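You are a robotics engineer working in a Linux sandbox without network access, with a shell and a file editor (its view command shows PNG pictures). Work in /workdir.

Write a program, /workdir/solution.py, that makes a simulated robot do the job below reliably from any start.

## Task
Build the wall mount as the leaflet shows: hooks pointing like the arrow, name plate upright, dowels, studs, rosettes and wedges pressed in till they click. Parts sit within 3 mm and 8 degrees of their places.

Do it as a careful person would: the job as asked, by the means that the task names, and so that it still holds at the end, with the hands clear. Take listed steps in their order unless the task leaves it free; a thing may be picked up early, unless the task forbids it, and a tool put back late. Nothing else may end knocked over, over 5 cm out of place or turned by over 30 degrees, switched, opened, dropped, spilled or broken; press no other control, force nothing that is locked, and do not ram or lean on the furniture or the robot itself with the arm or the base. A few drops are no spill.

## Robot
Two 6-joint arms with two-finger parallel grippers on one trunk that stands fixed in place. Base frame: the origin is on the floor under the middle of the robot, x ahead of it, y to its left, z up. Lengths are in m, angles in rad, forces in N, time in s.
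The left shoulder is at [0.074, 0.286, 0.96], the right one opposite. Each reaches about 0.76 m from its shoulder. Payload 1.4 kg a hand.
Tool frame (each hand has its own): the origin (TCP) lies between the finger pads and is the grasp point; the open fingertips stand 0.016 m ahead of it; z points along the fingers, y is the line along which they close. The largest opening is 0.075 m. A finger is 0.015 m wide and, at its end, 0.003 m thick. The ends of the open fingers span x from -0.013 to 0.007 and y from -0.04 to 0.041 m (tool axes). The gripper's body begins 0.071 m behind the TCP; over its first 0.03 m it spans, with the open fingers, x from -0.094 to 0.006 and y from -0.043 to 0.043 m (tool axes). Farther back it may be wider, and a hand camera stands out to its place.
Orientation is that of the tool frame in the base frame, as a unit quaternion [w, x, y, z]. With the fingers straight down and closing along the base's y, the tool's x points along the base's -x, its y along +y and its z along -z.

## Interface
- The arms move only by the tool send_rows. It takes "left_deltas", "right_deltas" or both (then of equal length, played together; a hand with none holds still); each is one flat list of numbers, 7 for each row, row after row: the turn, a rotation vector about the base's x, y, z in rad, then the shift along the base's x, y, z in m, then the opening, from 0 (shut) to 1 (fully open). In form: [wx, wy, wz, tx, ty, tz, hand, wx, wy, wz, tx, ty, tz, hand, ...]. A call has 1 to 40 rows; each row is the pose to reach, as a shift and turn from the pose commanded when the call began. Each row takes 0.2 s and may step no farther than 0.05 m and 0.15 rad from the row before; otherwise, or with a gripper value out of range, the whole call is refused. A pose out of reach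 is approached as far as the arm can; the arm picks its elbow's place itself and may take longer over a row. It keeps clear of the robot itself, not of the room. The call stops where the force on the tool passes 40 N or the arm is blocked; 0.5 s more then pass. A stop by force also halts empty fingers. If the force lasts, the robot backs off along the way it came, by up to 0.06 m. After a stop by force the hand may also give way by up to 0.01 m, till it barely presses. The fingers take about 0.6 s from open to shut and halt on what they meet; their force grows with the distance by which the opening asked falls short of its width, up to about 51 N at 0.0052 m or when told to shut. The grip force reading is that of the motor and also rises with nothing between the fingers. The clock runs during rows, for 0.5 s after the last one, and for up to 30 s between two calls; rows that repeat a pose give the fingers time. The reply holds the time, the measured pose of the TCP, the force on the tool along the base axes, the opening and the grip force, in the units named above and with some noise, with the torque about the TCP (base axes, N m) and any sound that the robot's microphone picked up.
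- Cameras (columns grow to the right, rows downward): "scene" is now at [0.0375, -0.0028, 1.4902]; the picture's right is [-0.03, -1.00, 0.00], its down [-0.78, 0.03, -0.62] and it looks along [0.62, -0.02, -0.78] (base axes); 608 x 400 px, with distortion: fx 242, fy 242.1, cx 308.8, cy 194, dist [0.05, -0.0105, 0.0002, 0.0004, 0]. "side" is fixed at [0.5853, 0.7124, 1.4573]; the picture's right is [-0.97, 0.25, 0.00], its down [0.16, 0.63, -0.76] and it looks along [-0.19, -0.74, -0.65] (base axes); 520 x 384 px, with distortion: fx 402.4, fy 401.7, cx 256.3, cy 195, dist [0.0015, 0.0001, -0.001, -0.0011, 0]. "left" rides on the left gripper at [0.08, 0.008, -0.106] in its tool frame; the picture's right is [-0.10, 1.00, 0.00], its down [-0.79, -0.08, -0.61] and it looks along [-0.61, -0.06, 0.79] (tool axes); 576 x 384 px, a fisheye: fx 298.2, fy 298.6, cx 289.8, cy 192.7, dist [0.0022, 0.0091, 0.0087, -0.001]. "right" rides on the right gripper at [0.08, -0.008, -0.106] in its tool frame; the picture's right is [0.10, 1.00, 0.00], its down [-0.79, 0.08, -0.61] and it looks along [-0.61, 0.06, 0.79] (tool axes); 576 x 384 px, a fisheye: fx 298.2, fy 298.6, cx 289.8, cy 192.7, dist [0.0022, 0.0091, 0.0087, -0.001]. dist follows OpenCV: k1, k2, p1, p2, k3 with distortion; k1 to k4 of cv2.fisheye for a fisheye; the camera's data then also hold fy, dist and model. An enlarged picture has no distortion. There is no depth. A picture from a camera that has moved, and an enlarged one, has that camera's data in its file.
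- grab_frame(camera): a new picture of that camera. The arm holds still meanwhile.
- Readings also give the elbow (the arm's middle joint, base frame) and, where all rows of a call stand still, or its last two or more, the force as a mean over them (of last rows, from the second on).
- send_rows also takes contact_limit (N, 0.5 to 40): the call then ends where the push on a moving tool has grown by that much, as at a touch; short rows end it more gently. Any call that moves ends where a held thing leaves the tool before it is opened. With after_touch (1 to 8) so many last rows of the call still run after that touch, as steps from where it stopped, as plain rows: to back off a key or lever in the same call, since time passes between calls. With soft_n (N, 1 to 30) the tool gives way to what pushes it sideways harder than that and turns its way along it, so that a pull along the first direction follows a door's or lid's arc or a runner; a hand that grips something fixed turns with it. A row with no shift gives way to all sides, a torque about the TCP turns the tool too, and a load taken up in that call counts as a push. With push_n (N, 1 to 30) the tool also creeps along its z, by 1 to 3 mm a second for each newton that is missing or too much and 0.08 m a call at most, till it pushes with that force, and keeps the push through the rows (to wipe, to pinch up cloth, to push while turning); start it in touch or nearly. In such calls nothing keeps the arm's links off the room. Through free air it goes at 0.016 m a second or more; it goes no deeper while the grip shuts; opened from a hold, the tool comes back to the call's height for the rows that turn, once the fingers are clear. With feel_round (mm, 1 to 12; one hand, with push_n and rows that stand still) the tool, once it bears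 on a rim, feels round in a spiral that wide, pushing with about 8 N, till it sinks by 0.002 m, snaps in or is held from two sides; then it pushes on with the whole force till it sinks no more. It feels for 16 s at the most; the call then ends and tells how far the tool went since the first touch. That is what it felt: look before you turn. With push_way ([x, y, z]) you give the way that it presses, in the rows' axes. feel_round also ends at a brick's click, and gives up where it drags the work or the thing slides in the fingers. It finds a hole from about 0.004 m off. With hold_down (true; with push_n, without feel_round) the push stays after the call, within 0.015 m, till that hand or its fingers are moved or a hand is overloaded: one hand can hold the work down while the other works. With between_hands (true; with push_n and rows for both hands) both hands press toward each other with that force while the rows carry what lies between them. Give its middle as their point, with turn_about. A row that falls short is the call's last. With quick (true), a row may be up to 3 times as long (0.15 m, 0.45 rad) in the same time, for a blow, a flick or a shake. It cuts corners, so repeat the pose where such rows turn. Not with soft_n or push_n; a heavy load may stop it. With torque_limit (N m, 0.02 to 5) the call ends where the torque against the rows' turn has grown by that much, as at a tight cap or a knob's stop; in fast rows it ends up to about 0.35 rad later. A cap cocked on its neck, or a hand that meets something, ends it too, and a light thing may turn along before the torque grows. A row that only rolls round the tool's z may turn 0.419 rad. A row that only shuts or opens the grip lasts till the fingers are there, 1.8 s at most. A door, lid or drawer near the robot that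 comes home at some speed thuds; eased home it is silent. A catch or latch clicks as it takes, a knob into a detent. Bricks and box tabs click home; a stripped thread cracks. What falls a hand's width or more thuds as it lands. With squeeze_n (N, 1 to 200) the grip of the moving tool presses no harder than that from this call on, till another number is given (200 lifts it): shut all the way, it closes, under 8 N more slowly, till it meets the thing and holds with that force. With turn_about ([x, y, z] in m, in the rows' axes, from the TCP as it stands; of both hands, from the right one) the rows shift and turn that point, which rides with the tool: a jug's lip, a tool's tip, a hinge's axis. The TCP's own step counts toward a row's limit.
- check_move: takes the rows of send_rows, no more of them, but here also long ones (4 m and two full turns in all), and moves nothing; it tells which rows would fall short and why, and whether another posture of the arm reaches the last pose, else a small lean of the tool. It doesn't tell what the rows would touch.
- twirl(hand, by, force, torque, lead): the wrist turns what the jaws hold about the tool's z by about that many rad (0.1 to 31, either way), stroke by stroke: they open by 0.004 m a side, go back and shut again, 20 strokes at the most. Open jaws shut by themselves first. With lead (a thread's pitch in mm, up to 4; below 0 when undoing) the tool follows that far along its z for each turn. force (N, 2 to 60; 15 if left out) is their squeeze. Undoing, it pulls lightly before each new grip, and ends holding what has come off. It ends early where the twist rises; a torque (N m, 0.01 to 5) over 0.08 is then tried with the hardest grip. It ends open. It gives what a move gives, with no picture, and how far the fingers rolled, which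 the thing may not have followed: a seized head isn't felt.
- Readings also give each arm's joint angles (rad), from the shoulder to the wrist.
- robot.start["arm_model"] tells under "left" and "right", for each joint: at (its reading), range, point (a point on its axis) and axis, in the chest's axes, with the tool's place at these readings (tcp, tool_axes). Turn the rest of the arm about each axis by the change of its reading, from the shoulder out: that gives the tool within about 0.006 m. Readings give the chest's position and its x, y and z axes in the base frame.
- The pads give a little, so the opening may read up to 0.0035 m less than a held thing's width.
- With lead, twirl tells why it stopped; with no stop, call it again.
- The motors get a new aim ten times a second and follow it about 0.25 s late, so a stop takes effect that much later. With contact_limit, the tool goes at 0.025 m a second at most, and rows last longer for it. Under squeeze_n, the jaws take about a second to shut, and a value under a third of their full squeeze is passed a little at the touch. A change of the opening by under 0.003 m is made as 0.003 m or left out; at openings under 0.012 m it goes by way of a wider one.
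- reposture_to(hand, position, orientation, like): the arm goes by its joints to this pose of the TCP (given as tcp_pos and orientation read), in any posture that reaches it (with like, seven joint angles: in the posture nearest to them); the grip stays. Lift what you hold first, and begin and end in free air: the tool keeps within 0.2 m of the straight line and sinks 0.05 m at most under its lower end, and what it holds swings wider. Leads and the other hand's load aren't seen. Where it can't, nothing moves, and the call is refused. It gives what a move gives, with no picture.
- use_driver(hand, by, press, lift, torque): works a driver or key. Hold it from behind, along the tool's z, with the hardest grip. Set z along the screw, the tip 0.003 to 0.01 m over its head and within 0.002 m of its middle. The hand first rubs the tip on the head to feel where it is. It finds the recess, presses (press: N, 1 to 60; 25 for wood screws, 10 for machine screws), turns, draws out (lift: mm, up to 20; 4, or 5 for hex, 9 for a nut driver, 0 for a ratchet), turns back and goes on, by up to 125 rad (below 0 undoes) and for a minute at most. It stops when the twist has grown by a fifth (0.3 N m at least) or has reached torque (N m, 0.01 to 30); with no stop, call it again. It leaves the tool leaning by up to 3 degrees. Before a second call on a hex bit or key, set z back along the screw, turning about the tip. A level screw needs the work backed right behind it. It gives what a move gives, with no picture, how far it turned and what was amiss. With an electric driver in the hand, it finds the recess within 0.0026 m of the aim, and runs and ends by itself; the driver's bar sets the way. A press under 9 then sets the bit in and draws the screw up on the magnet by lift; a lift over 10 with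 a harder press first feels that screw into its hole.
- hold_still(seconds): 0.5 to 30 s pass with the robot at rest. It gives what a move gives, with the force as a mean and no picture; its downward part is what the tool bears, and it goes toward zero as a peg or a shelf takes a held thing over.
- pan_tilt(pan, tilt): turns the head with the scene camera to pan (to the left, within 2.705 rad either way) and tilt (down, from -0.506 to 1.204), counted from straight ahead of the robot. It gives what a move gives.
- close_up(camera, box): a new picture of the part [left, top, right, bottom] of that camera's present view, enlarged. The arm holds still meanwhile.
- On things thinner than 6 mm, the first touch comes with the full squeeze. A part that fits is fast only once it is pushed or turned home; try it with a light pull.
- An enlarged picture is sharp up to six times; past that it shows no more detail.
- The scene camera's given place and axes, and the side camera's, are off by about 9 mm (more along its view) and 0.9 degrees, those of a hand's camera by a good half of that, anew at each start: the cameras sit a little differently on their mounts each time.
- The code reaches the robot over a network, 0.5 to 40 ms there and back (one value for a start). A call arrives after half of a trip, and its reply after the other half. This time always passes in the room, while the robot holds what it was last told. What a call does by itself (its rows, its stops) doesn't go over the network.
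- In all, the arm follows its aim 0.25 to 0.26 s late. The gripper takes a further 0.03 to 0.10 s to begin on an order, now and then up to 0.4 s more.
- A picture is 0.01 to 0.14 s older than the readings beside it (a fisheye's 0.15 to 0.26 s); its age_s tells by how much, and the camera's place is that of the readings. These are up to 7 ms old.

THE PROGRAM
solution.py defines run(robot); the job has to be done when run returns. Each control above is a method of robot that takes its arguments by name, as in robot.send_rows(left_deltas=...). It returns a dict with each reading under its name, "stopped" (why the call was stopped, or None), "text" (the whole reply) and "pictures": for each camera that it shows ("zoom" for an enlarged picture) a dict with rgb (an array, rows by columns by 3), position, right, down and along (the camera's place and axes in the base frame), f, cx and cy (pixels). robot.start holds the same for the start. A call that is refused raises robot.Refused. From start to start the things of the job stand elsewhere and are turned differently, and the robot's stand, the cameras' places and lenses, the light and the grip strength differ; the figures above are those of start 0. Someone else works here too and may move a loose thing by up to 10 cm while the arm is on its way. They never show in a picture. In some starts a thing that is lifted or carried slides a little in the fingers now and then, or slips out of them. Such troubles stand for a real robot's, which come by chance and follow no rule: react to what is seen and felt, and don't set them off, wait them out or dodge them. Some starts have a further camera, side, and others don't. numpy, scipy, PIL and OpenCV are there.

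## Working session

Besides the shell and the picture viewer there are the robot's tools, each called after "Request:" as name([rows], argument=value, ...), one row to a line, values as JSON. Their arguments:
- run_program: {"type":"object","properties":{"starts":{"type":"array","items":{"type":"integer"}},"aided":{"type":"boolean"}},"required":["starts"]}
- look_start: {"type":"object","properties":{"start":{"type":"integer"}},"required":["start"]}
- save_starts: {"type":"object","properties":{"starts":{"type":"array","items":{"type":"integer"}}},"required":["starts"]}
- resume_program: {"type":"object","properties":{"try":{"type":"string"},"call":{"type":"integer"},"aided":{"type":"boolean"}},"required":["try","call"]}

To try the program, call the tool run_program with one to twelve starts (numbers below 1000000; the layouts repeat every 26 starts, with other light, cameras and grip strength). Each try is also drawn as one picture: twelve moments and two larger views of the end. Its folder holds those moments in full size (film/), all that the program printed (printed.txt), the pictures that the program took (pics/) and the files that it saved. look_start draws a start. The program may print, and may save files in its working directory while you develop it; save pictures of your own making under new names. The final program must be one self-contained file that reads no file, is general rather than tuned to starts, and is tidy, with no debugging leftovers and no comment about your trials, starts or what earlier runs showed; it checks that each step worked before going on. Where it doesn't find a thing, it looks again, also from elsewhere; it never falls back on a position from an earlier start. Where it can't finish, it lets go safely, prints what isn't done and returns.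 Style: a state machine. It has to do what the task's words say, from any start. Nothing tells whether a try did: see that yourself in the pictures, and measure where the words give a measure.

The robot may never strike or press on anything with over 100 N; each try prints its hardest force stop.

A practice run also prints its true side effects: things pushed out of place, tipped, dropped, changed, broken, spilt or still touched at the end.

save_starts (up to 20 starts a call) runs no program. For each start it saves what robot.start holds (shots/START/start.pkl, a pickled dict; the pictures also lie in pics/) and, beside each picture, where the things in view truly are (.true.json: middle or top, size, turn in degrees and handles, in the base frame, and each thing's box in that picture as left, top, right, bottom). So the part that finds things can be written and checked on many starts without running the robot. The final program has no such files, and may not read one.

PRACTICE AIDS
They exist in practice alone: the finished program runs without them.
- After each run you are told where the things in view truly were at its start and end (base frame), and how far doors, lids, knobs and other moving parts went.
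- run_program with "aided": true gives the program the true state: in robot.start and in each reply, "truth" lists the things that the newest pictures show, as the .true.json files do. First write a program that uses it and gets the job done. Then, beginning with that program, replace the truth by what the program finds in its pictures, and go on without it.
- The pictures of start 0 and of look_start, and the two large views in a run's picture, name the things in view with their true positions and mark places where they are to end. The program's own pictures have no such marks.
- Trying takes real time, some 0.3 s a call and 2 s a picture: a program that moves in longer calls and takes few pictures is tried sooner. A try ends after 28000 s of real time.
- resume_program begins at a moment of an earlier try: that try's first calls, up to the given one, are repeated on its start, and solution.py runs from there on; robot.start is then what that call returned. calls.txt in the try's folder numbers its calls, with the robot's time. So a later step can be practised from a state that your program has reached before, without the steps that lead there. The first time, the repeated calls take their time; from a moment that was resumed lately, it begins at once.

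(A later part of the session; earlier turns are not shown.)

```bash
cd /workdir; cat src/58_planning.py src/65_bench.py
```

```text
# ---------------------------------------------------------------- planning

# From roomy to tight: the play of each open finger, the room at its side in mm, the room below it, and the cost.
ROOMS = ((7 * MM, 4, 2.5 * MM, 0.0), (4.5 * MM, 2, 1.5 * MM, 0.35), (2.5 * MM, 1, 0.7 * MM, 1.1),
         (2 * MM, 0, 0.0, 4.0))
# How unsure it is to put a part down in each of its rests for a new grip; None where that isn't done.
UNSURE = {DOWEL: (0.3, 0.5), BATTEN: (0.2, None, None), PLATE: (0.2, 0.6, None), STUD: (None, 0.8, 0.8),
          ROSETTE: (0.3, 0.3, 0.6, 0.6), HOOK: (0.2, 0.3, 0.3, 0.3, None, None), WEDGE: (0.9, 0.3, None, None)}

# A part is let go this far over the ground if the fingers reach below it.
DROP_HEIGHT = 6 * MM

Station = namedtuple("Station", "pose tool play place")
Transfer = namedtuple("Transfer", "arm part width retreat source target cost")


class Surroundings:
    """The things that a hand has to keep clear of, and the tool poses at which something has gone wrong."""

    def __init__(self, relief, failures=()):
        self.relief, self.failures = relief, failures
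        self.grown = [relief.grown(side) for _, side, _, _ in ROOMS]

    def room(self, tools, widths, retreats):
        """For each tool pose, the first of ROOMS that it has, also on its way back; len(ROOMS) if none."""
        def clear(chosen, k, points, shares):
            for share in shares:
                poses = (tools[chosen] @ pose(np.outer(retreats[chosen], -EZ * share))).astype(np.float32)
                chosen = chosen[self.grown[k].clearance(apply(poses, points)) > ROOMS[k][2]]
            return chosen

        found = np.full(len(tools), len(ROOMS))
        for width in np.unique(widths):
            chosen = np.flatnonzero((widths == width) & (self.grown[0].clearance(wrist_points(tools)) > 0))
            for k in reversed(range(len(ROOMS))):
                gap = round((width + 2 * ROOMS[k][0]) / MM)
                chosen = clear(chosen, k, finger_points(gap, round(width / MM)), (0, 0.5, 1))
                if k >= 2:
                    chosen = clear(chosen, 0 if k == 2 else k, body_points(gap + (6 if k == 2 else 0)), (0, 1))
                found[chosen] = k
        return found

    def drawbacks(self, tools, points):
        """What it costs at each tool pose that the camera doesn't see these points, or that it has failed before."""
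        costs = 1 - self.relief.openness(tools[:, :3] @ CAMERA, points[::len(points) // 9 + 1])
        for failure in self.failures:
            near = np.flatnonzero(np.linalg.norm(tools[:, :3, 3] - failure[:3, 3], axis=1) < 0.03)
            if len(near):
                far, turn = apart(tools[near], failure)
                costs[near] += 1.5 * np.exp(-(far / 0.015) ** 2 - (turn / 0.3) ** 2)
        return costs

    def free_spots(self, radius, count, highest):
        """Level spots up to that height with that much room around them, roomiest first, as (x, y, z)."""
        heights = self.relief.heights[::2, ::2]
        level = (cv2.dilate(heights, None) - cv2.erode(heights, None) < MM) & (heights < highest + MM)
        x, y = np.moveaxis(np.moveaxis(np.indices(heights.shape), 0, -1) * 2 * MM + Relief.CORNER, -1, 0)
        level &= (x > MAT[0]) & (x < MAT[1]) & (np.abs(y) < MAT[2] + 0.1)
        room = cv2.distanceTransform(level.astype(np.uint8), cv2.DIST_L2, 3) * 2 * MM
        merit = np.where(room > radius, np.minimum(room, radius + 0.02) - 0.04 * np.hypot(x + 0.1, y) + 1, 0)
        spots = []
        while len(spots) < count and merit.max() > 0:
            best = np.unravel_index(merit.argmax(), merit.shape)
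            spots.append((x[best], y[best], heights[best]))
            merit[np.hypot(x - x[best], y - y[best]) < 0.06] = 0
        return spots


def strain(arm, tools):
    """The cost of each tool pose for an arm: infinite out of reach, and rising toward the joints' limits."""
    margin = arm.margin(tools)
    return np.where(margin > 0.06, 0.5 * np.maximum(1 - margin / 0.4, 0) ** 2 + 5 * np.maximum(0.18 - margin, 0), np.inf)


class Stop:
    """A pose of a part, with what it costs each arm to hold it there in each grip."""

    def __init__(self, kind, grips, T, arms, toll=0.0, place=None, rise=0.02, floor=TABLE):
        poses = alike(kind, T)
        self.kind, self.pose, self.toll, self.place, self.grips = kind, T, toll, place, grips
        up = poses[:, 2, :3]
        level = (np.abs(up @ grips.poses[:, :3, 1].T) < 0.52) & (up @ grips.poses[:, :3, 2].T < -0.4)
        which, self.grip = np.nonzero(level)
        self.poses = poses[which]
        self.tools = self.poses @ grips.poses[self.grip]
        self.keep((self.tools[:, 2, :3] @ GRIPPER_CORNERS.T).min(1) + self.tools[:, 2, 3] > floor + 0.7 * MM)
        self.costs = np.array([np.maximum(strain(arm, self.tools), strain(arm, shifted(self.tools, EZ * rise)))
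                               for arm in arms]) + 0.3 * (1 - self.tools[:, 2, 2] ** 2) * (2 if place else 1)
        self.rooms = None
        self.tabulate()

    def keep(self, chosen):
        self.grip, self.poses, self.tools = self.grip[chosen], self.poses[chosen], self.tools[chosen]

    def tabulate(self):
        reached = np.isfinite(self.costs).any(0)
        self.keep(reached)
        self.costs = self.costs[:, reached]
        self.rooms = None if self.rooms is None else self.rooms[reached]
        self.table = np.full((len(self.costs), len(self.grips.poses)), np.inf, np.float32)
        for row, costs in zip(self.table, self.costs):
            np.minimum.at(row, self.grip, costs)

    def check(self, surroundings):
        """Adds what the things around cost; until then, the costs are hopeful."""
        self.rooms = surroundings.room(self.tools, self.grips.widths[self.grip], self.grips.retreats[self.grip])
        self.costs = self.costs + np.array([room[3] for room in ROOMS] + [np.inf])[self.rooms]
        self.tabulate()
        self.costs += 0.6 * surroundings.drawbacks(self.tools, apply(self.pose, self.kind.shape.skin))
        self.tabulate()

    def station(self, arm_index, grip):
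        best = np.where(self.grip == grip, self.costs[arm_index], np.inf).argmin()
        return Station(self.poses[best], self.tools[best], ROOMS[self.rooms[best]][0], self.place)


def stops_between(kind, grips, arms, surroundings, on_board=True, drop=0.0):
    """The poses in which a part may be let go, so far over the ground, to be taken anew; a pale one would hardly
    show on the board."""
    highest = BOARD if on_board and kind.colour != "pale" else 0
    stops = [Stop(kind, grips, T, arms, 0.4, floor=T[2, 3]) for T in kind.seats
             if surroundings.relief.clearance(apply(T, kind.shape.skin)) > -MM]
    for rest, toll in zip(kind.rests, UNSURE[kind]):
        if toll is not None:
            radius = np.linalg.norm(apply(rest.pose, kind.shape.corners)[:, :2], axis=1).max()
            for spot in surroundings.free_spots(min(radius, 0.045) + 8 * MM, 12, highest):
                for yaw in np.arange(0, max(rest.period, 0.1) - 0.01, np.pi / 6):
                    T = flat_pose(*spot, yaw) @ rest.pose
                    if surroundings.grown[0].clearance(apply(T, kind.shape.skin)) > -MM:
                        stops.append(Stop(kind, grips, shifted(T, EZ * drop), arms, toll, floor=spot[2]))
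    return stops


def stops_at(places, grips, arms):
    """The poses in which a part may be let go at these places; short of home, it has to be pressed afterwards."""
    return [Stop(place.kind, grips, shifted(place.pose, EZ * short), arms, 0.8 * (short > 0) + short * 90, place,
                 place.travel + 5 * MM - short)
            for place in places for short in np.arange(0, place.travel - 4 * MM if place.clicks else MM, 3 * MM)]


def cheapest_route(start, stops, goals, surroundings, most):
    """The cost and the legs (arm's index, grip, stop, next stop) of the best way to a goal in so many legs at most."""
    weakness, nodes = start.grips.weakness + 1, [start, *stops, *goals]
    tolls = np.array([node.toll for node in nodes], np.float32)
    tables = np.array([node.table for node in nodes]).reshape(len(nodes), -1)
    while True:
        left = np.where(np.arange(len(nodes)) > len(stops), tolls, np.inf)
        choices = []
        for _ in range(most):
            ahead = np.flatnonzero(np.isfinite(left))
            onward = tables[ahead] + left[ahead, None]
            totals = tables + (onward.min(0, initial=np.inf) + np.tile(weakness, 2)).astype(np.float32)
            choices.append((totals.argmin(1), ahead[onward.argmin(0)] if len(ahead) else None))
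            left = np.where(np.arange(len(nodes)) > len(stops), tolls, totals.min(1) + tolls)
        if not np.isfinite(left[0]):
            return np.inf, []
        legs, visited = [], [0]
        for holds, targets in reversed(choices):
            if visited[-1] <= len(stops):
                hold = holds[visited[-1]]
                legs.append((*divmod(hold, len(weakness)), nodes[visited[-1]], nodes[targets[hold]]))
                visited.append(targets[hold])
        unchecked = [k for k in set(visited) if nodes[k].rooms is None]
        if not unchecked:
            return left[0], legs
        for k in unchecked:
            nodes[k].check(surroundings)
            tables[k] = nodes[k].table.ravel()


def plan_transfer(part, places, arms, surroundings, most):
    """The first leg of the best way to bring a part to one of the places, or off the board if none are given."""
    kind, grips, sunk = part.kind, grips_of(part.kind), -surroundings.relief.grown(-1).clearance(part.skin)
    if kind in (BATTEN, PLATE) and not lies_level(part):
        grips = also_askew(grips)
    start = Stop(kind, grips, shifted(part.pose, EZ * sunk * (MM < sunk < 3.5 * MM)), arms)
    start.check(surroundings)
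    if not len(start.tools):
        return None
    stops = stops_between(kind, grips, arms, surroundings) if most > 1 and places else []
    goals = stops_at(places, grips, arms) if places else stops_between(kind, grips, arms, surroundings, on_board=False)
    cost, legs = cheapest_route(start, stops, goals, surroundings, most)
    if not legs and most > 1 and not lies_level(part):
        cost, legs = cheapest_route(start, [], stops_between(kind, grips, arms, surroundings, False, DROP_HEIGHT), surroundings, 1)
        cost += 9
    if not legs:
        return None
    log("route", kind.name, cost, [(int(a), (t.pose[:3, 3] / MM).round().tolist(), round(float(t.pose[2, 2]), 1)) for a, _, _, t in legs])  # dev
    arm, grip, source, target = legs[0]
    return Transfer(arms[arm], part, grips.widths[grip], grips.retreats[grip],
                    source.station(arm, grip), target.station(arm, grip), cost)


def plan_release(transfer, held, places, surroundings):
    """Where to let go of a part that lies in the tool frame at held: at one of the places, else on a free spot."""
    kind, arms = transfer.part.kind, [transfer.arm]
    grips = SimpleNamespace(poses=inverse(held)[None], widths=np.array([transfer.width]),
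                            retreats=np.array([transfer.retreat]))
    for drop in (None, 0.0, DROP_HEIGHT):
        stops = stops_at(places, grips, arms) if drop is None else stops_between(kind, grips, arms, surroundings, drop=drop)
        stops = [stop for stop in stops if len(stop.tools)]
        for stop in stops:
            stop.check(surroundings)
        best = min(stops, key=lambda stop: stop.toll + stop.table.min(), default=None)
        if best and len(best.tools):
            return best.station(0, 0)
    return None


def cheapest_pose(arms, tools, costs):
    """The arm and the tool pose with the least of these costs; None if all are infinite."""
    arm, best = np.unravel_index(costs.argmin(), costs.shape)
    return (arms[arm], tools[best]) if np.isfinite(costs[arm, best]) else None


def plan_look(part, arms, surroundings):
    """The arm and the tool pose from which its camera sees a part best; None if there is none."""
    yaws, tilts, backs = box_corners(np.arange(-150, 151, 15) * DEG, np.arange(-20, 61, 10) * DEG, (0.075, 0.11, 0.15)).T
    tools = np.array([tool_pose(part.middle, yaw, tilt) @ pose((-0.015, 0, -back))
                      for yaw, tilt, back in zip(yaws, tilts, backs)])
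    costs = np.array([strain(arm, tools) for arm in arms]) + tilts ** 2 + 6 * backs
    clear = np.minimum(*map(surroundings.grown[0].clearance, (apply(tools, hand_points(FULL_GAP)), wrist_points(tools))))
    return cheapest_pose(arms, tools, np.where(clear > 0.015, costs + 2 * surroundings.drawbacks(tools, part.skin), np.inf))


def plan_touch(spot, gap, arms, surroundings, stroke=np.zeros(3)):
    """The arm and the tool pose with which a fingertip bears on a spot and can go on by the stroke; None if none can.

    With a gap, the fingers stand one behind the other along x, and the farther one bears.
    """
    tools = []
    for yaw, tilt, lean in itertools.product(np.arange(-150, 151, 15), np.arange(-30, 51, 5), np.arange(-45, 46, 5)):
        T = tool_pose((0, 0, 0), yaw * DEG, tilt * DEG) @ pose(R=rotation(EX * lean * DEG))
        if T[2, 2] < -0.6 and (not gap or abs(yaw) == 90):
            sides = gap / 2 + np.array([0, 3 * MM]) if gap else np.array([-3, 3]) * MM
            corners = apply(T, box_corners((FINGER[0, 1], FINGER_EDGE), sides * np.sign(T[0, 1] + 1e-9), [TIP]))
            lowness = np.exp((corners[:, 2].min() - corners[:, 2]) / MM)
            tools.append(shifted(T, spot - np.average(corners, 0, lowness)))
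    tools = np.array(tools)
    ways = [shifted(tools, by) for by in (0, stroke / 2, stroke, EZ * 0.02)]
    costs = np.array([np.max([strain(arm, way) for way in ways], axis=0) for arm in arms])
    costs += 2 * (1 - tools[:, 2, 2] ** 2) + 0.1 * (tools[:, 0, 0] + 1) + 0.3 * surroundings.drawbacks(tools, spot[None])
    fingers, body = finger_points(round(gap / MM), round(gap / MM)), body_points(round(gap / MM))
    tolls = np.full(len(tools), np.inf)
    for grown, (_, _, below, toll) in reversed(list(zip(surroundings.grown, ROOMS))):
        clear = [np.minimum(grown.clearance(apply(way, fingers)), surroundings.grown[0].clearance(apply(way, body)))
                 for way in ways[:3 if stroke.any() else 1]]
        tolls[np.min(clear, axis=0) > below] = toll
    return cheapest_pose(arms, tools, costs + tolls)


def plan_drag(part, arms, surroundings):
    """The arm, the tool pose and the stroke with which a fingertip drags a part into the open; None if none can."""
    skin, relief = part.skin, surroundings.relief
    top = skin[(skin[:, 2] - np.linalg.norm((skin - part.middle)[:, :2], axis=1)).argmax()]
    crowding = Relief(cv2.GaussianBlur(np.maximum(relief.heights - np.float32(skin[:, 2].min()), 0), (0, 0), 25))
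    least = min(relief.clearance(skin), 0) - 1.5 * MM
    strokes = [stroke for length in (0.02, 0.04) for stroke in drum(0, 0, length, [0])
               if relief.clearance(skin + np.linspace(stroke / 8, stroke, 8)[:, None]).min() > least
               and part.middle[0] + stroke[0] > min(MAT[0], part.middle[0] - MM)]
    strokes.sort(key=lambda stroke: crowding.at(top + stroke) + 0.02 * np.linalg.norm((top + stroke)[:2] - (-0.12, 0)))
    for stroke in strokes[:4]:
        found = plan_touch(top, 0.0, arms, surroundings, stroke)
        if found:
            return *found, stroke
    return None
# ---------------------------------------------------------------- the things on the table

class Bench:
    """What is known about the table and the parts on it."""
    FINDING_ORDER = (BATTEN, HOOK, PLATE, WEDGE, ROSETTE, STUD, DOWEL)

    def __init__(self, base, leaflet, parts=None):
        self.leaflet = [(LEAFLET, leaflet)]
        self.ground = BARE_TRAY.plus(self.leaflet)
        self.ground.fill(apply(base, box_corners((-0.2, 0.172), (-0.44, 0.44), [0])), 0.125)
        self.ground.fill(box_corners((-1, 1), (-1, WALL), [0]), 1)
        self.parts, self.failures, self.doubts = parts or [], [], []
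        self.latest, self.calm, self.count_when_calm = None, None, 0

    def things(self, without=None):
        return shapes_of(part for part in self.parts if part is not without)

    def relief(self, without=None):
        return self.ground.plus(self.things(without))

    def surroundings(self, without=None):
        return Surroundings(self.relief(without), self.failures)

    def loose(self, kind=None):
        return [part for part in self.parts if part.place is None and kind in (None, part.kind)]

    def missing(self, kind):
        return kind.count - sum(part.kind is kind for part in self.parts)

    def doubted(self, kind):
        return sum(part.kind is kind for part in self.doubts)

    def open_places(self):
        """The empty places of the first step that has any."""
        taken = [part.place for part in self.parts]
        return next(filter(None, ([place for place in stage if place not in taken] for stage in STAGES)), [])

    def place_taken_by(self, part):
        """The empty place in which a loose part stands already, or None."""
        return next((place for place in self.open_places() if place.kind is part.kind and place.takes(part.pose)), None)

    def take_stock(self, view, covers=(), hints=()):
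        """Checks the loose parts against a view straight down, and looks for those that are missing.

        A view without covers is the head camera's, and is compared with the calm one. Without hints, what is
        missing is put down where it is likeliest, as a doubtful part.
        """
        finder = Finder(view, [part for part in self.parts if part.place], [*self.leaflet, *covers], self.doubts,
                        None if covers else self.calm, self.open_places())
        for part in sorted(self.loose(), key=lambda part: np.linalg.norm(part.middle - view.eye)):
            merit = finder.confirm(part)
            unchanged = not covers and part.seen_closely and finder.unchanged(part)
            if merit is None or merit > 0.3 or unchanged or covers and part.seen_closely:
                finder.accept(part)
            if merit is None or merit < 0.5: log("confirm", part.kind.name, part.middle / MM, merit, unchanged)  # dev
        self.parts = finder.parts
        known = len(self.parts)
        for sure in (True,) if hints else (True, False):
            for kind in filter(self.missing, self.FINDING_ORDER):
                least = 0.45 if sure else min(0.1 + 0.05 * self.doubted(kind), 0.4)
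                finder.find(kind, self.missing(kind), least, hints)
        for part in self.parts[known:]:
            part.doubtful = bool(part.merit < 0.5 or self.calm is not None and not covers or self.place_taken_by(part))
        if not covers:
            self.latest = finder.evidence.light
        for part in self.parts[known:]: log("found", part.kind.name, part.merit, (part.middle / MM).round(1), part.pose[:3, 2].round(2), yaw_of(part.pose) / DEG)  # dev
        if len(self.parts) != known or known < 19: snap("stock", view, self.things(), 1)  # dev

    def settle(self):
        """Takes the head camera's latest view as the calm one, unless parts have gone missing."""
        if len(self.parts) >= self.count_when_calm:
            self.calm, self.count_when_calm = self.latest, len(self.parts)

    def guides_of(self, place):
        """The parts through and along which a part goes into this place."""
        placed = sorted((part for part in self.parts if part.place), key=lambda part: apart(part.pose, place.pose)[0])
        return [next(part for part in placed if part.kind is kind) for kind in place.guides]

    def play_at(self, place):
        """The shift and turn by which a place goes along with its guide."""
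        if not place.guides:
            return np.zeros(6)
        guide = self.guides_of(place)[0]
        step = difference(guide.pose @ inverse(guide.place.pose) @ place.pose, place.pose)
        return step * (1, 1, 0, 0, 0, 1) * (0.4 if place.kind is STUD else 1)

    def next_transfer(self, places, arms):
        """The best next move of a part toward these places; None if there is none. Strays on the board go first."""
        kind = places[0].kind
        strays = [part for part in self.loose() if TRAY.solids[1].covers(part.skin, 3 * MM)]
        for part in strays:
            transfer = plan_transfer(part, places if part.kind is kind else [], arms, self.surroundings(part), 4)
            if transfer:
                return transfer
        best = None
        for most, enough in ((1, 2.3), (4, 3.9)):
            for part in self.loose(kind):
                transfer = plan_transfer(part, places, arms, self.surroundings(part), most)
                if transfer and (best is None or transfer.cost < best.cost):
                    best = transfer
                if best and best.cost < enough:
                    return best
            if best and best.cost < 3.9:
                break
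        return best
```

```bash
cd /workdir; cat src/46_grips.py src/62_holding.py src/05_dev.py
```

```text
# ---------------------------------------------------------------- grips and places

PAD = np.array([(7, 16), (-5, 16), (-28, -9), (7, -9)], np.float32)
PAD_SPOTS = np.array([(3.5, 12.5), (-2.5, 12.5), (1, 11), (0.5, 7), (-2, 2)]) * MM


class Grips:
    """The ways to hold a kind of part: tool poses in the part's frame, their widths and their weakness, and
    how far back along the fingers the hand is clear of the part.

    Each pinch is the axis along which the fingers close, the width there, the corners of the faces that the pads
    may bear on, and the points on which to put the pads. Lengths are in millimetres.
    """

    def __init__(self, kind, pinches):
        found = []
        for axis, width, (low, high), anchors in pinches:
            face = box_corners(*[np.arange(a, b + 0.1, 0.7) for a, b in zip(low, high)]) * MM
            face = face[::len(face) // 1500 + 1]
            for anchor, angle, (x, z) in itertools.product(anchors, np.arange(-180, 180, 5) * DEG, PAD_SPOTS):
                along = rotation(axis * angle) @ -(EX if axis[2] else EZ)
                T = pose(np.array(anchor) * MM, np.column_stack([np.cross(axis, along), axis, along])) @ pose((-x, 0, -z))
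                hold = self.hold(apply(inverse(T), face)[:, ::2] / MM)
                skin = apply(inverse(T), kind.shape.skin)
                if hold > 2.5 and self.fits(skin, width * MM):
                    nearest = skin[np.abs(skin[:, 0]) < 0.012, 2].min()
                    weakness = 1.5 * max(1 - hold / 13, 0) ** 2 + 0.6 * abs(axis[2])
                    found.append((T, width * MM, weakness, TIP - nearest + 0.01))
        self.poses, self.widths, self.weakness, self.retreats = map(np.array, zip(*found))

    @staticmethod
    def hold(face):
        """How far the face stretches over the pad, leaving out the pad's border."""
        normals = unit(np.roll(PAD, -1, 0) - PAD) @ [(0, 1), (-1, 0)]
        covered = face[(face @ normals.T - (PAD * normals).sum(1) > 1.5).all(1)]
        return np.linalg.norm(np.ptp(covered, axis=0)) if len(covered) else 0.0

    @staticmethod
    def fits(skin, width):
        """Whether the gripper can come in along its fingers without touching the part."""
        x, y, z = skin.T
        far, thick = (np.interp(-z, -FINGER[:, 0], FINGER[:, column]) for column in (1, 2))
        beside = (np.abs(y) > width / 2 + 0.3 * MM) & (np.abs(y) < width / 2 + thick + 0.01)
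        beside &= (z < TIP + 2 * MM) & (x < FINGER_EDGE + 2 * MM) & (x > far - 3 * MM)
        return not (beside | ((z < -0.05) & (x < 0.02)) | ((z < -0.09) & (x < 0.11))).any()


def along_z(*heights):
    return [(0, 0, z) for z in heights]


def end_on(length, x, y):
    """The pinches that hold a part by its two ends."""
    return [(way * EZ, length, ((-x, -y, length / 2), (x, y, length / 2)), along_z(length / 2)) for way in (1, -1)]


PINCHES = {
    DOWEL: [(EY, 12, ((0, 0, 1.5), (0, 0, 32.5)), along_z(17, 23, 29)), end_on(34, 3, 3)[0]],
    BATTEN: [(EY, 40, ((-45, 0, 0), (45, 0, 14)), [(x, 0, z) for x in (-15, 0, 15) for z in (7, 10)]),
             (EX, 49.2, ((0, -10, 0), (0, 10, 14)), [(0, y, z) for y in (-2.5, 0, 2.5) for z in (9, 12)])],
    PLATE: [(way * EX, 32, ((0, -30, 0), (0, 30, 9)), [(0, y, z) for y in (-8, 8) for z in (5, 7.5)])
            for way in (1, -1)],
    STUD: [(EY, 14, ((0, 0, 19), (0, 0, 27)), along_z(21, 23, 25)), *end_on(30, 2, 2)],
    ROSETTE: [(EY, 28, ((0, 0, 11), (0, 0, 20)), along_z(13.5, 15.5, 17.5)), *end_on(26, 2, 2)],
    HOOK: [pinch for way in (1, -1) for pinch in (
        (way * EY, 19, ((-12, 0, 0), (12, 0, 68)), along_z(35, 48, 59)),
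        (way * EX, 24, ((0, -9.5, 0), (0, 9.5, 49)), along_z(24, 33)),
        (way * EX, 40, ((8, -9.5, 58), (8, 9.5, 62)), [(8, 0, 58)]))],
    WEDGE: [(EY, 18, ((-3.5, 0, 11), (3.5, 0, 36)), [(0, 0, 22), (0, 0, 31), (-1.5, 0, 33), (-3, 0, 33)]),
            (EX, 7, ((0, -9, 11), (0, 9, 36)), along_z(22, 30)), *end_on(36, 2, 8)]}


@functools.lru_cache(maxsize=None)
def grips_of(kind):
    return Grips(kind, PINCHES[kind])


def also_askew(grips):
    """These grips, and the same with the fingers leaning to either side: the pads then hold a flat part by two edges."""
    turns = [nudged(np.eye(4), np.r_[0, 0, 0, EX * angle * DEG], EZ * 0.012) for angle in (0, -12, 12)]
    return SimpleNamespace(poses=np.vstack([grips.poses @ turn for turn in turns]), retreats=np.tile(grips.retreats, 3),
                           widths=np.add.outer((0, MM, MM), grips.widths).ravel(),
                           weakness=np.add.outer((0, 1.5, 1.5), grips.weakness).ravel())


def is_round(kind):
    return kind.rests[0].period == 0


def lies_level(part):
    """Whether a part stands on its foot or lies flat on a side."""
    return np.abs(part.pose[2, :3]).max() > 0.995 or is_round(part.kind) and abs(part.pose[2, 2]) < 0.1


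def alike(kind, T):
    """The poses in which the part would fill the same space as at T, as far as they matter for a grip."""
    spins = [0] if kind in (PLATE, HOOK) else [0, np.pi]
    if is_round(kind) and abs(T[2, 2]) > 0.97:
        spins = np.arange(24) * np.pi / 12
    elif is_round(kind):
        T = T @ flat_pose(0, 0, 0, np.arctan2(T[2, 1], T[2, 0]))
    poses = [T @ flat_pose(0, 0, 0, spin) for spin in spins]
    if kind in (DOWEL, BATTEN):
        poses += [U @ pose(2 * kind.shape.middle, rotation(EY * np.pi)) for U in poses]
    return np.array(poses)


def turned_over(kind, T):
    """The poses that may be mistaken for T from afar, since the part fills much the same box in them."""
    level = unit(T[:3, np.abs(T[2, :3]).argmin()] * (1, 1, 0))
    axes = [EZ, level, np.cross(EZ, level)] if kind in (STUD, ROSETTE, HOOK, WEDGE) else []
    return [nudged(T, np.r_[0, 0, 0, axis * np.pi], apply(T, kind.shape.middle)) for axis in axes]


class Place:
    """Where a part belongs: its pose there, how far it slides in from above, and whether it clicks.

    Its guides are the kind of part through which it goes, and then the kind along which it slides.
    """

    def __init__(self, kind, x, y, z, travel, clicks=False, guides=()):
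        self.kind, self.pose, self.travel, self.clicks, self.guides = kind, flat_pose(x, y, z), travel, clicks, guides

    def mouth(self, height):
        """The pose at that height over the one in which the part begins to enter; in a slot, that is farther back."""
        behind = {HOOK: 1.5 * MM, WEDGE: 0.7 * MM + max(height - 3 * MM, 0) / 2}.get(self.kind, 0)
        return shifted(self.pose, (-behind, 0, self.travel + height))

    @property
    def last_rim(self):
        """The part's height below which it has passed the mouths of all its holes."""
        return BOARD if self.kind is STUD else self.pose[2, 3] + self.travel

    def nearest(self, T):
        """Of the poses that fill the same space as T, the one that is turned most like this place."""
        poses = alike(self.kind, T)
        best = poses[apart(poses, self.pose)[1].argmin()]
        return best @ flat_pose(0, 0, 0, -yaw_of(best)) if is_round(self.kind) else best

    def holding(self, T):
        """The pose of a part that is seen in this place at T; a flat one has play, and the others only their height."""
        if self.kind in (BATTEN, PLATE):
            return self.nearest(T)
        return shifted(self.pose, EZ * max(self.nearest(T)[2, 3] - self.pose[2, 3], 0))

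    def takes(self, T):
        """Whether a part at T is in this place, though maybe not yet all the way down."""
        step = difference(self.nearest(T), self.pose)
        spots = np.c_[STUD_HOLES, (0, 0)] if self.kind is PLATE else np.zeros((1, 3))
        aside = np.linalg.norm((apply(self.nearest(T), spots) - apply(self.pose, spots))[:, :2], axis=1).max()
        return (aside < (1.5 if self.kind is PLATE else 3) * MM and -3 * MM < step[2] < max(self.travel - 2 * MM, 2 * MM)
                and np.linalg.norm(step[3:]) < (7 if step[2] < 2 * MM else 14) * DEG)


SLOTS = [(x, y) for x in (0.041, -0.041) for y in (0.075, -0.075)]
# The leaflet's steps. Within a step, far places come before near ones, whose parts would be in the hand's way.
STAGES = [[Place(DOWEL, x, y, 6 * MM, 13 * MM, True) for x, y in DOWEL_HOLES[:2]],
          [Place(DOWEL, x, y, 6 * MM, 13 * MM, True) for x, y in DOWEL_HOLES[2:]],
          [Place(BATTEN, 0, y, BOARD, 21 * MM) for y in (0.075, -0.075)],
          [Place(PLATE, 0, 0, BOARD, 0)],
          [Place(STUD, x, y, 9 * MM, 19 * MM, True, [PLATE]) for x, y in STUD_HOLES],
          [Place(ROSETTE, x, y, 8 * MM, 11 * MM, True) for x, y in ROSETTE_HOLES],
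          [Place(HOOK, x + 3.4 * MM, y, BOARD, 14 * MM, guides=[BATTEN]) for x, y in SLOTS[:2]],
          [Place(HOOK, x + 3.4 * MM, y, BOARD, 14 * MM, guides=[BATTEN]) for x, y in SLOTS[2:]],
          [Place(WEDGE, x - 12.5 * MM, y, BOARD, 14 * MM, True, [BATTEN, HOOK]) for x, y in SLOTS]]
PLACES = [place for stage in STAGES for place in stage]
# ---------------------------------------------------------------- parts seen from near

# The reaches of a fit to a close-up, from round to round.
FINE = (2 * MM, 1 * MM, 0.5 * MM, 0.35 * MM)


def likely_moves_of(part):
    """How far a part that stands by itself is likely to be from where it was seen."""
    if part.place:
        return likely_moves(1 * MM, 2 * MM, 2 * DEG, 2 * DEG)
    level = any(abs(part.pose[2, :3] @ rest.pose[2, :3]) > 0.995 for rest in part.kind.rests[:2])
    spins = is_round(part.kind) and abs(part.pose[2, 2]) > 0.97
    return likely_moves(2 * MM, (0.3 if level else 1.5) * MM, (1 if level else 4) * DEG, 1e-4 if spins else 5 * DEG)


def rival_poses(part):
    """Other poses in which a part may be that doesn't show well where it was seen, each with a toll on its support."""
    T, place = part.pose, part.place
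    if place and place.clicks:
        return [(0.03, shifted(place.pose, EZ * up)) for up in np.arange(0, place.travel, 3 * MM)]
    near, far = drum(0, 0, 4 * MM, [0])[::4], drum(0, 0, 9 * MM, [0])[::2]
    rivals = [(0.05, shifted(T, by)) for by in (*near, *far)]
    rivals += [(0.05, nudged(T, np.r_[0, 0, 0, 0, 0, turn * DEG], part.middle)) for turn in (-7, 7)]
    if place:
        return [(-0.1, place.pose)] + rivals * (part.kind is not HOOK)
    return rivals + [(0.15 if part.seen_closely else 0.06, shifted(U, by))
                     for U in turned_over(part.kind, T) for by in (0, *near)]


def fit_at_rest(part, close, others, earlier):
    """The edges' support and the pose of a part that stands by itself, by a close-up and by earlier views."""
    kind, moves = part.kind, likely_moves_of(part)

    def fit(views, T, freedom, reaches, toll):
        T, weights = fit_pose(views, kind.shape, T, freedom, others, reaches)
        return Guess(weights.sum() / (len(weights) + 3) - toll, T)

    def finish(T, toll):
        T = fit([*earlier, close], T, moves, FINE[1:3], toll).pose
        return fit([close], T, moves * 0.1, FINE[2:3], toll)

    best = finish(fit([close], part.pose, moves, (5 * MM, 2 * MM), 0).pose, 0)
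    if best.score < 0.7 or not part.seen_closely:
        rough = [(fit([close], T, moves, (3 * MM, 1.5 * MM), toll), toll) for toll, T in rival_poses(part)]
        rough.sort(key=lambda entry: -entry[0].score)
        best = best_first([best] + [finish(guess.pose, toll) for guess, toll in rough[:4]])[0]
    if kind is PLATE and abs(best.pose[2, 2]) > 0.7 and not earlier:
        T, clear = read_label(close, best.pose)
        log("label", clear, apart(T, best.pose)[1])  # dev
        best = Guess(best.score, T) if clear > 0.08 else best
    return best


def pinched(held, grip):
    """Where a part that lies between open fingers at held comes to lie when they shut on it in about that grip."""
    pad = pose(EZ * 0.01)
    return nudged(inverse(grip), difference(held @ grip @ pad, pad) * (1, 0, 1, 0, 1, 0), pad[:3, 3])


def keeps_still(view, earlier, shape, T, fingers):
    """Whether the grain of a held part shows just where it did in an earlier picture of the hand's camera."""
    scale = view.scale_at(T[:3, 3]) * MM
    inside = cv2.erode(painted(view, *fingers, painted(view, shape, T), 0), None, iterations=int(scale) + 1) > 0
    pixels = np.stack(np.meshgrid(*map(np.arange, view.size)), -1)
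    grains = []
    for light in (view.light, sample(earlier.light, (pixels - view.middle) / view.focal * earlier.focal + earlier.middle)):
        smooth = cv2.GaussianBlur(np.log(light.sum(2) + 0.02), (0, 0), max(scale * 0.7, 1), sigmaY=max(scale / 4, 0.8))
        bends = cv2.Sobel(smooth, cv2.CV_32F, 0, 2)
        grains.append(bends / np.sqrt(cv2.GaussianBlur(bends * bends, (0, 0), scale * 2) + 1e-12) * inside)
    here, *aside = ((grains[0] * np.roll(grains[1], int(by * scale), 0)).sum() / (inside.sum() + 200)
                    for by in (0, *np.outer((0.6, 1, 1.5, 2, 2.5, 3), (1, -1)).ravel()))
    return here > max(max(aside) + 0.04, 0.14)


def fit_in_fingers(view, shape, T, tool, others, slides, margin):
    """The edges' support and the pose of a held part that was last at T. If it seems to have made one of the slides
    down the pads, or a turn between them, that has to fit better by the margin and by a toll."""
    x, y, z = tool[:3, :3].T
    across, none = unit(np.cross(y, apply(T, shape.middle) - view.eye)), np.zeros(3)
    moves = np.array([(*across * 1.2 * MM, *none), (*np.cross(y, across) * 0.35 * MM, *none), (*y * 0.7 * MM, *none),
                      (*none, *y * 0.8 * DEG), (*none, *x * 2 * DEG), (*none, *z * 1 * DEG)])

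    def telling(line):
        """How much each point tells of a move between the pads."""
        return 1 - 0.6 * (line.out @ y) ** 2

    def fit(start, reaches):
        U, _ = fit_pose([view], shape, start, moves, others, reaches, 0.05 * MM + shape.rounding * 0.3)
        line = outline(view, shape, U, others)
        if len(line.points) < 8:
            return Guess(0.0, start)
        match = EdgeMatch(view, line, max(2.0, 0.8 * MM * view.scale_at(U[:3, 3])))
        weights = match.nearest(np.zeros(len(line.points)), 0.4)[1]
        return Guess(0.3 + telling(line) @ (weights - 0.3) / max(telling(line).sum(), total), U)

    total = telling(outline(view, shape, T, others)).sum()
    near = fit(T, FINE)
    if near.score > (0.7 if slides else 0.42):
        return near
    down, pad = unit(y * y[2] - EZ), apply(tool, EZ * 0.01)
    rough = []
    for slide, angle in itertools.product((0, *slides), (0, 4, -4, 9, -9, 15, -15)):
        if slide * angle == 0 or near.score < 0.4:
            toll = margin + 0.012 * abs(slide) + (0.15 if angle else 0.03)
            score, U = fit(nudged(T, np.r_[down * slide * MM, y * angle * DEG], pad), FINE[:2])
            rough.append((score - toll, toll, U))
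    finer = [(toll, fit(U, FINE[2:])) for _, toll, U in sorted(rough, key=lambda entry: -entry[0])[:4]]
    log("  slid?", slides[:1], short(difference(near.pose, T)), near.score, *[(short(difference(g.pose, T)), round(float(g.score - t), 2)) for t, g in finer[:1]])  # dev
    return max([(0, near), *finer], key=lambda entry: entry[1].score - entry[0])[1]


def fits_mouth(kind, miss, slack):
    """Whether a part that is off by this shift and turn will go into its place."""
    x, y, _, roll, pitch, yaw = np.abs(miss) / slack
    along, across, length = {HOOK: (1.5, 0.4, 12), BATTEN: (0.9, 1.0, 79), PLATE: (0.7, 0.7, 31),
                             WEDGE: (0.7, 1.0, 0)}.get(kind, (0.7, 0.7, 0))
    return x < along * MM and y + length * MM * yaw < across * MM and max(roll, pitch) < 1.5 * DEG
import pickle, time, os  # dev
np.set_printoptions(precision=3, suppress=True, linewidth=220)  # dev
LOG = [None]  # dev
def log(*a):  # dev
    if LOG[0] is None: LOG[0] = open("log.txt", "w", buffering=1) if "runs" in os.getcwd() else __import__("sys").stdout  # dev
    __import__('builtins').print(*[round(float(v), 3) if isinstance(v, (float, np.floating)) else v for v in a], file=LOG[0])  # dev
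def short(d): return "[%s | %s]" % (" ".join("%.1f" % v for v in d[:3] * 1000), " ".join("%.1f" % v for v in d[3:] / DEG))  # dev
CALLS = [0]; TRUTH = [None]; FAULTS = np.random.default_rng(); DROP = [False]  # dev
def inject(rig, arm, poses):  # dev
    """Practice only: lets the part fall somewhere along a carry, as a slip would."""  # dev
    wanted, DROP[0] = DROP[0], False  # dev
    if not wanted or not os.path.exists("/workdir/inject.txt") or FAULTS.random() > float(open("/workdir/inject.txt").read()): return False  # dev
    k = min(int(FAULTS.uniform(0.3, 0.95) * len(poses)), len(poses) - 3, 37); log("INJECT at row", k, "of", len(poses))  # dev
    steps = difference(np.array(poses[:k + 2]), arm.commanded)  # dev
    rig.call("send_rows", **{arm.hand + "_deltas": np.c_[steps[:, 3:], steps[:, :3], np.r_[np.zeros(k), [min(1, arm.gap / FULL_GAP + .15)] * 2]].ravel().tolist()})  # dev
    arm.commanded = arm.read; rig.set_gap(arm, 0); return True  # dev
def trace(control, arguments, rig):  # dev
    CALLS[0] += 1; r = rig.reply  # dev
    if r.get("truth") and arguments.get("camera") == "scene" and control == "grab_frame": TRUTH[0] = r["truth"]  # dev
    if control in ("grab_frame", "close_up"): return log("  #%d" % CALLS[0], control, arguments["camera"])  # dev
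    extra = [l for l in r["text"].split("\n") if not l.startswith(("left", "right", "chest", "head", "clock", "truth", "stops so far"))]  # dev
    for a in rig.arms:  # dev
        rows = arguments.get(a.hand + "_deltas")  # dev
        if rows: log("  #%d t%.0f" % (CALLS[0], r["clock"]), a.hand, len(rows) // 7, {k: (np.round(v, 2).tolist()) for k, v in arguments.items() if "deltas" not in k} or "", "at", (a.pose_at(a.q)[:3, 3] * 1000).round(1), "F", r[a.hand + "_wrist_force"], "gap %.1f/%.0f" % (a.gap * 1000, r[a.hand + "_grip_force"]), *[e[:150] for e in extra[:2]])  # dev
STARTED = time.time()  # dev
SAID = []  # dev
def print(*a, **k):  # dev
    if "runs" not in os.getcwd(): return __import__("builtins").print(*a, **k)  # dev
    log("SAY", *a); SAID.append(a)  # dev
    if str(a[0]).startswith(("Done", "Not done")): __import__("builtins").print(*a, "said", len(SAID) - 1, "calls", CALLS[0], "%.0f s" % (time.time() - STARTED))  # dev
BEFORE = {}  # dev
def give_up(job, kind):  # dev
    limit = float(open("/workdir/limit.txt").read()) if os.path.exists("/workdir/limit.txt") else 99  # dev
    if job.setbacks - BEFORE.setdefault(kind, job.setbacks) < limit: return False  # dev
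    log("GIVE UP", kind.name); STAGES[:] = [s for s in STAGES if s[0].kind is not kind and kind not in s[0].guides]; return True  # dev
def lean(T): return "%+.0f/%.0f" % (np.arccos(-T[2, 2]) / DEG * np.sign(-T[2, 0] + 1e-9), np.arctan2(-T[0, 1], T[1, 1]) / DEG)  # dev
def snap(tag, view, items, scale=None, others=()):  # dev
    if "runs" not in os.getcwd(): return  # dev
    os.makedirs("dbg", exist_ok=True)  # dev
    scale = scale or (2 if view.fisheye else 1)  # dev
    im = cv2.resize(view.rgb, None, fx=scale, fy=scale, interpolation=cv2.INTER_CUBIC)  # dev
    for s, T in items:  # dev
        for u in view.project(outline(view, s, T, others).points):  # dev
            cv2.circle(im, (int((u[0] + .5) * scale * 16 - 8), int((u[1] + .5) * scale * 16 - 8)), 16, (0, 255, 0), -1, cv2.LINE_AA, 4)  # dev
    cv2.imwrite("dbg/%04d_%s.jpg" % (CALLS[0], tag), im[:, :, ::-1], [cv2.IMWRITE_JPEG_QUALITY, 85])  # dev
    if tag != "stock":  # dev
        names = {id(k.shape): k.name for k in KINDS} | {id(TRAY): "tray", id(LEAFLET): "leaflet"}  # dev
        named = lambda L: [(names.get(id(s)) or round(float(np.abs(s.corners[:, 1]).min() * 2000)), T) for s, T in L]  # dev
        with open("fits.pkl", "ab") as f: pickle.dump(dict(call=CALLS[0], tag=tag, shot=view.shot, pose=view.pose, items=named(items), others=named(others)), f)  # dev
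class Keeper(pickle.Pickler):  # dev
    def persistent_id(self, o):  # dev
        if isinstance(o, Kind): return ("kind", KINDS.index(o))  # dev
        if isinstance(o, Place): return ("place", PLACES.index(o))  # dev
        if isinstance(o, Arm): return ("arm", HANDS.index(o.hand))  # dev
        if isinstance(o, Part): return ("part", id(o), KINDS.index(o.kind), o.pose, o.place and PLACES.index(o.place), o.home, o.seen_closely, o.doubtful)  # dev
def checkpoint(job, state):  # dev
    if "runs" not in os.getcwd() or job.bench is None: return  # dev
    b = job.bench; tr = job.transfer and tuple(job.transfer._replace(source=tuple(job.transfer.source), target=tuple(job.transfer.target)))  # dev
    d = dict(state=state.name, call=CALLS[0], parts=b.parts, failures=b.failures, doubts=b.doubts, truth=TRUTH[0], leaflet=b.leaflet[0][1], head=job.rig.head.pose, shot=job.rig.head.picture, clicked=job.rig.clicked,  # dev
             arms=[{k: v for k, v in a.__dict__.items() if k != "linkage"} for a in job.rig.arms], arm=job.arm, part=job.part, transfer=tr, target=job.target and tuple(job.target), held=job.held, tries=dict(job.tries), setbacks=job.setbacks)  # dev
    with open("states.pkl", "ab") as f: Keeper(f).dump(d)  # dev
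def load_state(job, folder, call, state=None):  # dev
    made = {}  # dev
    class Loader(pickle.Unpickler):  # dev
        def persistent_load(self, p):  # dev
            if p[0] == "part":  # dev
                part = made.setdefault(p[1], Part(KINDS[p[2]], p[3])); part.pose, part.place, part.home, part.seen_closely = p[3], None if p[4] is None else PLACES[p[4]], p[5], p[6]; part.doubtful = len(p) > 7 and p[7]  # dev
                return part  # dev
            return {"kind": KINDS, "place": PLACES, "arm": job.rig.arms}[p[0]][p[1]]  # dev
    with open(folder + "/states.pkl", "rb") as f:  # dev
        while True:  # dev
            made.clear(); d = Loader(f).load()  # dev
            if d["call"] == call and state in (None, d["state"]): break  # dev
    for a, k in zip(job.rig.arms, d["arms"]):  # dev
        a.__dict__.update(k)  # dev
        if len(a.errors) == 15: a.errors = Arm.USUAL.copy(); q = a.q; a.q, T = a.sightings.pop(); a.learn(a.base @ T); a.learn(a.base @ T); a.q = q  # dev
    job.rig.head = View({**d["shot"], "rgb": np.zeros((400, 608, 3), np.uint8)}); job.rig.head.pose = d["head"]; job.rig.clicked = d["clicked"]  # dev
    job.bench = Bench(job.rig.arms[0].base, d["leaflet"]); job.bench.parts, job.bench.failures, job.bench.doubts, TRUTH[0] = d["parts"], d["failures"], d.get("doubts", []), d.get("truth")  # dev
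    t = d["transfer"]; job.transfer = t and Transfer(*t[:4], Station(*t[4]), Station(*t[5]), *t[6:])  # dev
    job.arm, job.part, job.target, job.held, job.tries, job.setbacks = d["arm"], d["part"], d["target"] and Station(*d["target"]), d["held"], Counter(d.get("tries", {})), d.get("setbacks", 0)  # dev
    CALLS[0] = call  # dev
    return State[d["state"]]  # dev
def resumed(job, state):  # dev
    if not os.path.exists("/workdir/resume.txt"): return state  # dev
    folder, call, *name = open("/workdir/resume.txt").read().split(); os.remove("/workdir/resume.txt")  # dev
    return load_state(job, "/workdir/runs/" + folder, int(call), *name)  # dev
def inspect(job):  # dev
    if job.held is not None or job.bench is None or os.path.exists("/workdir/noinspect.txt"): return  # dev
    for arm in job.rig.arms:  # dev
        view = job.look_from(arm, (-0.02, 0.06, 0.15), 0, 10)  # dev
        for part in job.bench.parts:  # dev
            if part.place and part.middle[1] * arm.side > -0.01 and job.shows(view, part):  # dev
                s, T = fit_at_rest(part, job.rig.look_closely(arm, view, part), job.hiding(view, part), [view]); log("   final", part.kind.name, short(difference(T, part.place.pose)), s)  # dev
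```

```bash
cd /workdir; ./tr 018 | cut -c1-200; W=190 ./lg 018_start58 'NR>=205 && NR<=232'
```

```text
--- 018_start52
95 CARRY dowel SAY carry: the right hand did not get through: stopped in row 7 (right hand): the held thing left the tool; the commanded pose is now the measured one
97 RECOVER dowel SAY The dowel has left the fingers.
450 ALIGN hook release at [-37.6  75.   19. ] +14/0 True
668 FINISH None SAY Done.
--- 018_start54
75 ENTER dowel BLOCKED
84 ENTER dowel BLOCKED
95 ENTER dowel BLOCKED
176 ALIGN dowel release at [-79.  75.   6.] -30/75 True
188 ENTER dowel BLOCKED
731 FINISH None SAY Done.
--- 018_start58
76 ENTER dowel BLOCKED
216 ALIGN batten SAY align: the hand or the batten met something on the way down
218 RECOVER batten release at [ 58. 242.  14.] +1/0 False
520 CHECK hook SAY The hook is off its place.
696 FINISH None SAY Done.
--- 018_start60
45 ENTER dowel BLOCKED
246 CHECK plate SAY The plate is off its place.
330 APPROACH rosette SAY The rosette is not where it was taken to be.
415 ENTER rosette BLOCKED
605 CARRY wedge SAY carry: the right hand did not get through: stopped in row 21 (right hand): the held thing left the tool; the commanded pose is now the measured one
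607 RECOVER wedge SAY The wedge has left the fingers.
742 DRAG wedge SAY No hand can take the wedge as it lies.
758 DRAG wedge SAY No hand can take the wedge as it lies.
776 DRAG wedge SAY No hand can take the wedge as it lies.
790 PLAN wedge GIVE UP wedge
807 FINISH None SAY Not done: 1 x wedge
--- 018_start61
47 ENTER dowel BLOCKED
227 PUSH plate SAY push: the plate stops short
229 RECOVER plate release at [-100. -230.    0.] +50/-30 False
647 CHECK wedge SAY The wedge is not where it was taken to be.
658 CHECK wedge SAY The wedge is not where it was taken to be.
666 CHECK wedge SAY The wedge is not where it was taken to be.
690 ALIGN wedge SAY align: the hand or the wedge met something on the way down
692 RECOVER wedge release at [-145. -378.    0.] +41/0 False
732 PLAN hook GIVE UP wedge
751 FINISH None SAY Not done: 2 x wedge
--- 018_start66
342 ENTER rosette BLOCKED
350 ENTER rosette BLOCKED
358 ENTER rosette BLOCKED
674 FINISH None SAY Done.
--- 018_start97
240 ENTER stud BLOCKED
251 ENTER stud BLOCKED
264 ENTER stud BLOCKED
651 FINISH None SAY Done.
== APPROACH batten 610 s, cpu 62, 459 MB
refit batten [0.3 0.2 -0.5 | 0.6 -0.3 -0.1] 0.498 at [-20.1 245.3  13.7]
refit batten [-0.3 -0.2 -0.5 | 0.4 -0.4 0.0] 0.498 at [-20.4 245.1  13.2]
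== GRASP batten 619 s, cpu 63, 459 MB
miss [1.3 0.5 2.4 | -0.3 0.1 -0.1]
miss [-0.5 -1.0 0.3 | 0.1 -0.3 -0.2]
== CARRY batten 629 s, cpu 63, 459 MB
== ALIGN batten 634 s, cpu 63, 459 MB
held [-0.7 -0.0 -0.4 | 0.9 0.7 0.1] 0.899 0.984 moved at [ 1.8 76.4 56.7] axis [-0.3 -0.9]
miss [1.8 1.4 13.7 | -0.9 0.3 -0.2]
  #270 t411 left 11 {'contact_limit': 12} at [18.7 76.9 58.1] F [-0.7, -0.2, 1.7] gap 39.2/59 stopped in row 7 (left hand): the force on the tool changed by as much as was asked; the command
SAY align: the hand or the batten met something on the way down
== RECOVER batten 640 s, cpu 64, 459 MB
release at [ 58. 242.  14.] +1/0 False
== CARRY batten 642 s, cpu 64, 459 MB
== ALIGN batten 646 s, cpu 64, 459 MB
held [0.4 0.1 0.4 | -0.2 -0.5 0.1] 0.761 0.985 moved at [ 57.  242.2  24.9] axis [0.9 0.4]
miss [-1.0 0.2 7.9 | 0.4 -0.9 0.1]
held [0.1 -0.1 0.2 | -0.1 -0.2 -0.0] 0.725 0.985 moved at [ 57.7 240.   16. ] axis [0.3 0.2]
miss [-0.3 -2.0 -1.0 | 0.2 -0.3 0.1]
held [0.2 -0.1 0.3 | -0.0 -0.2 -0.1] 0.756 0.985 still at [ 58.  241.9  15.6] axis [0.4 0.2]
miss [-0.0 -0.1 -1.4 | 0.2 -0.4 0.1]
== ENTER batten 657 s, cpu 65, 459 MB
== PUSH batten 657 s, cpu 65, 459 MB
held [-0.2 0.0 -0.0 | 0.1 0.1 0.0] 0.728 0.985 moved at [ 59.6 242.3  14.8] axis [ 0.  -0.1]
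== RELEASE batten 661 s, cpu 65, 459 MB
== CHECK batten 662 s, cpu 65, 459 MB
refit batten [-0.8 -0.0 -0.5 | 0.3 -1.0 -0.1] 0.545 at [ 58.9 242.3  13.5]
```

```bash
cd /workdir; cat lg; cat tr; W=190 ./lg 018_start58 'NR>=500 && NR<=535'
```

```text
#!/bin/bash
# lg RUN [awk range]: the log without the call lines
d=$(ls -d /workdir/runs/${1} /workdir/runs/${1}* 2>/dev/null | head -1); grep -v -E "^  #[0-9]+ (grab_frame|close_up)|^     lag|^look|^    [a-z]+ \[" $d/log.txt | { if [ -z "$A" ]; then grep -v -E "^  #[0-9]+ t.*gap [0-9./-]+$"; else cat; fi; } | awk "${2:-1}" | cut -c1-${W:-200}
#!/bin/bash
# tr RUN: troubles of all starts of a run
for d in /workdir/runs/${1}_start*; do echo "--- ${d##*/}"; W=${W:-170} /workdir/lg ${d##*/} '/^==/{s=$2" "$3} /^SAY|GIVE|CRASH|BLOCKED|release at|INJECT/{print NR,s,$0}'; done
miss [0.2 -1.2 -0.5 | -0.1 -0.2 -0.0]
== CARRY hook 1285 s, cpu 124, 459 MB
== ALIGN hook 1293 s, cpu 124, 459 MB
held [0.6 -0.0 0.4 | -0.4 0.8 -1.4] 0.581 0.987 still at [-41.8 -74.7  48. ] axis [ 0.  -0.9]
guide batten [-0.2 -0.3 0.4 | -0.4 0.3 -0.4] 194 0.656
miss [-2.5 0.4 12.0 | 0.9 0.0 1.6]
held [-0.1 0.0 0.0 | 0.0 -0.2 0.1] 0.655 0.988 still at [-38.7 -73.6  37.4] axis [-0.  0.]
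guide batten [-0.2 -0.3 0.4 | -0.4 0.3 -0.4] 195 0.587
miss [0.6 1.4 1.4 | -0.0 -0.0 0.1]
held [-0.0 -0.0 0.0 | -0.1 0.0 -0.1] 0.648 0.988 still at [-39.  -74.3  35.5] axis [-0.1 -0. ]
miss [0.3 0.8 -0.5 | 0.0 -0.1 0.1]
held [-0.0 0.0 0.0 | -0.1 -0.0 0.2] 0.648 0.988 still at [-39.8 -75.2  36.1] axis [-0.1 -0. ]
miss [-0.5 -0.2 0.1 | 0.0 -0.1 -0.1]
== ENTER hook 1314 s, cpu 125, 459 MB
held [0.0 -0.1 0.0 | 0.2 0.2 -0.5] 0.617 0.722 still at [-39.5 -75.6  19. ] axis [ 0.1 -0.2]
== PUSH hook 1321 s, cpu 126, 459 MB
held [0.4 -0.0 -0.0 | 0.2 0.4 0.2] 0.639 0.666 still at [-39.1 -75.5  19. ] axis [ 0.4 -0.7]
== RELEASE hook 1329 s, cpu 126, 459 MB
== CHECK hook 1332 s, cpu 126, 459 MB
refit hook [-2.1 -3.0 0.6 | -2.2 0.7 -1.6] 0.743 at [-39.7 -78.   19.7]
SAY The hook is off its place.
== SURVEY hook 1335 s, cpu 126, 459 MB
tray at [-0.2 -0.1 -0.0 | -0.0 0.0 -0.0] 0.721
== PLAN None 1342 s, cpu 128, 459 MB
route hook 1.003 [(1, [-38.0, -75.0, 19.0], 1.0)]
plan right 1.003 width 19.0 ('-2/-2', 7.0, array([-39.7, -78. ,  19.7])) ('+0/-0', 7.0, array([-37.6, -75. ,  19. ])) grip [-2.  0. 37.]
== APPROACH hook 1344 s, cpu 129, 459 MB
refit hook [0.3 2.3 -0.4 | 2.1 -0.3 0.0] 0.712 at [-39.4 -75.7  19.3]
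== CHECK hook 1351 s, cpu 129, 459 MB
refit hook [0.1 0.0 -0.3 | 0.1 -0.0 0.1] 0.733 at [-39.3 -75.6  19. ]
off by [-1.7 -0.6 -0.0 | -0.0 0.3 -1.5]
placed hook [0.0 0.0 0.0 | 0.0 0.0 0.0] home True
== SURVEY hook 1353 s, cpu 130, 459 MB
tray at [-0.2 -0.1 -0.0 | -0.0 0.0 -0.0] 0.72
== PLAN None 1361 s, cpu 131, 459 MB
route wedge 2.095 [(1, [-54.0, 75.0, 19.0], 1.0)]
```

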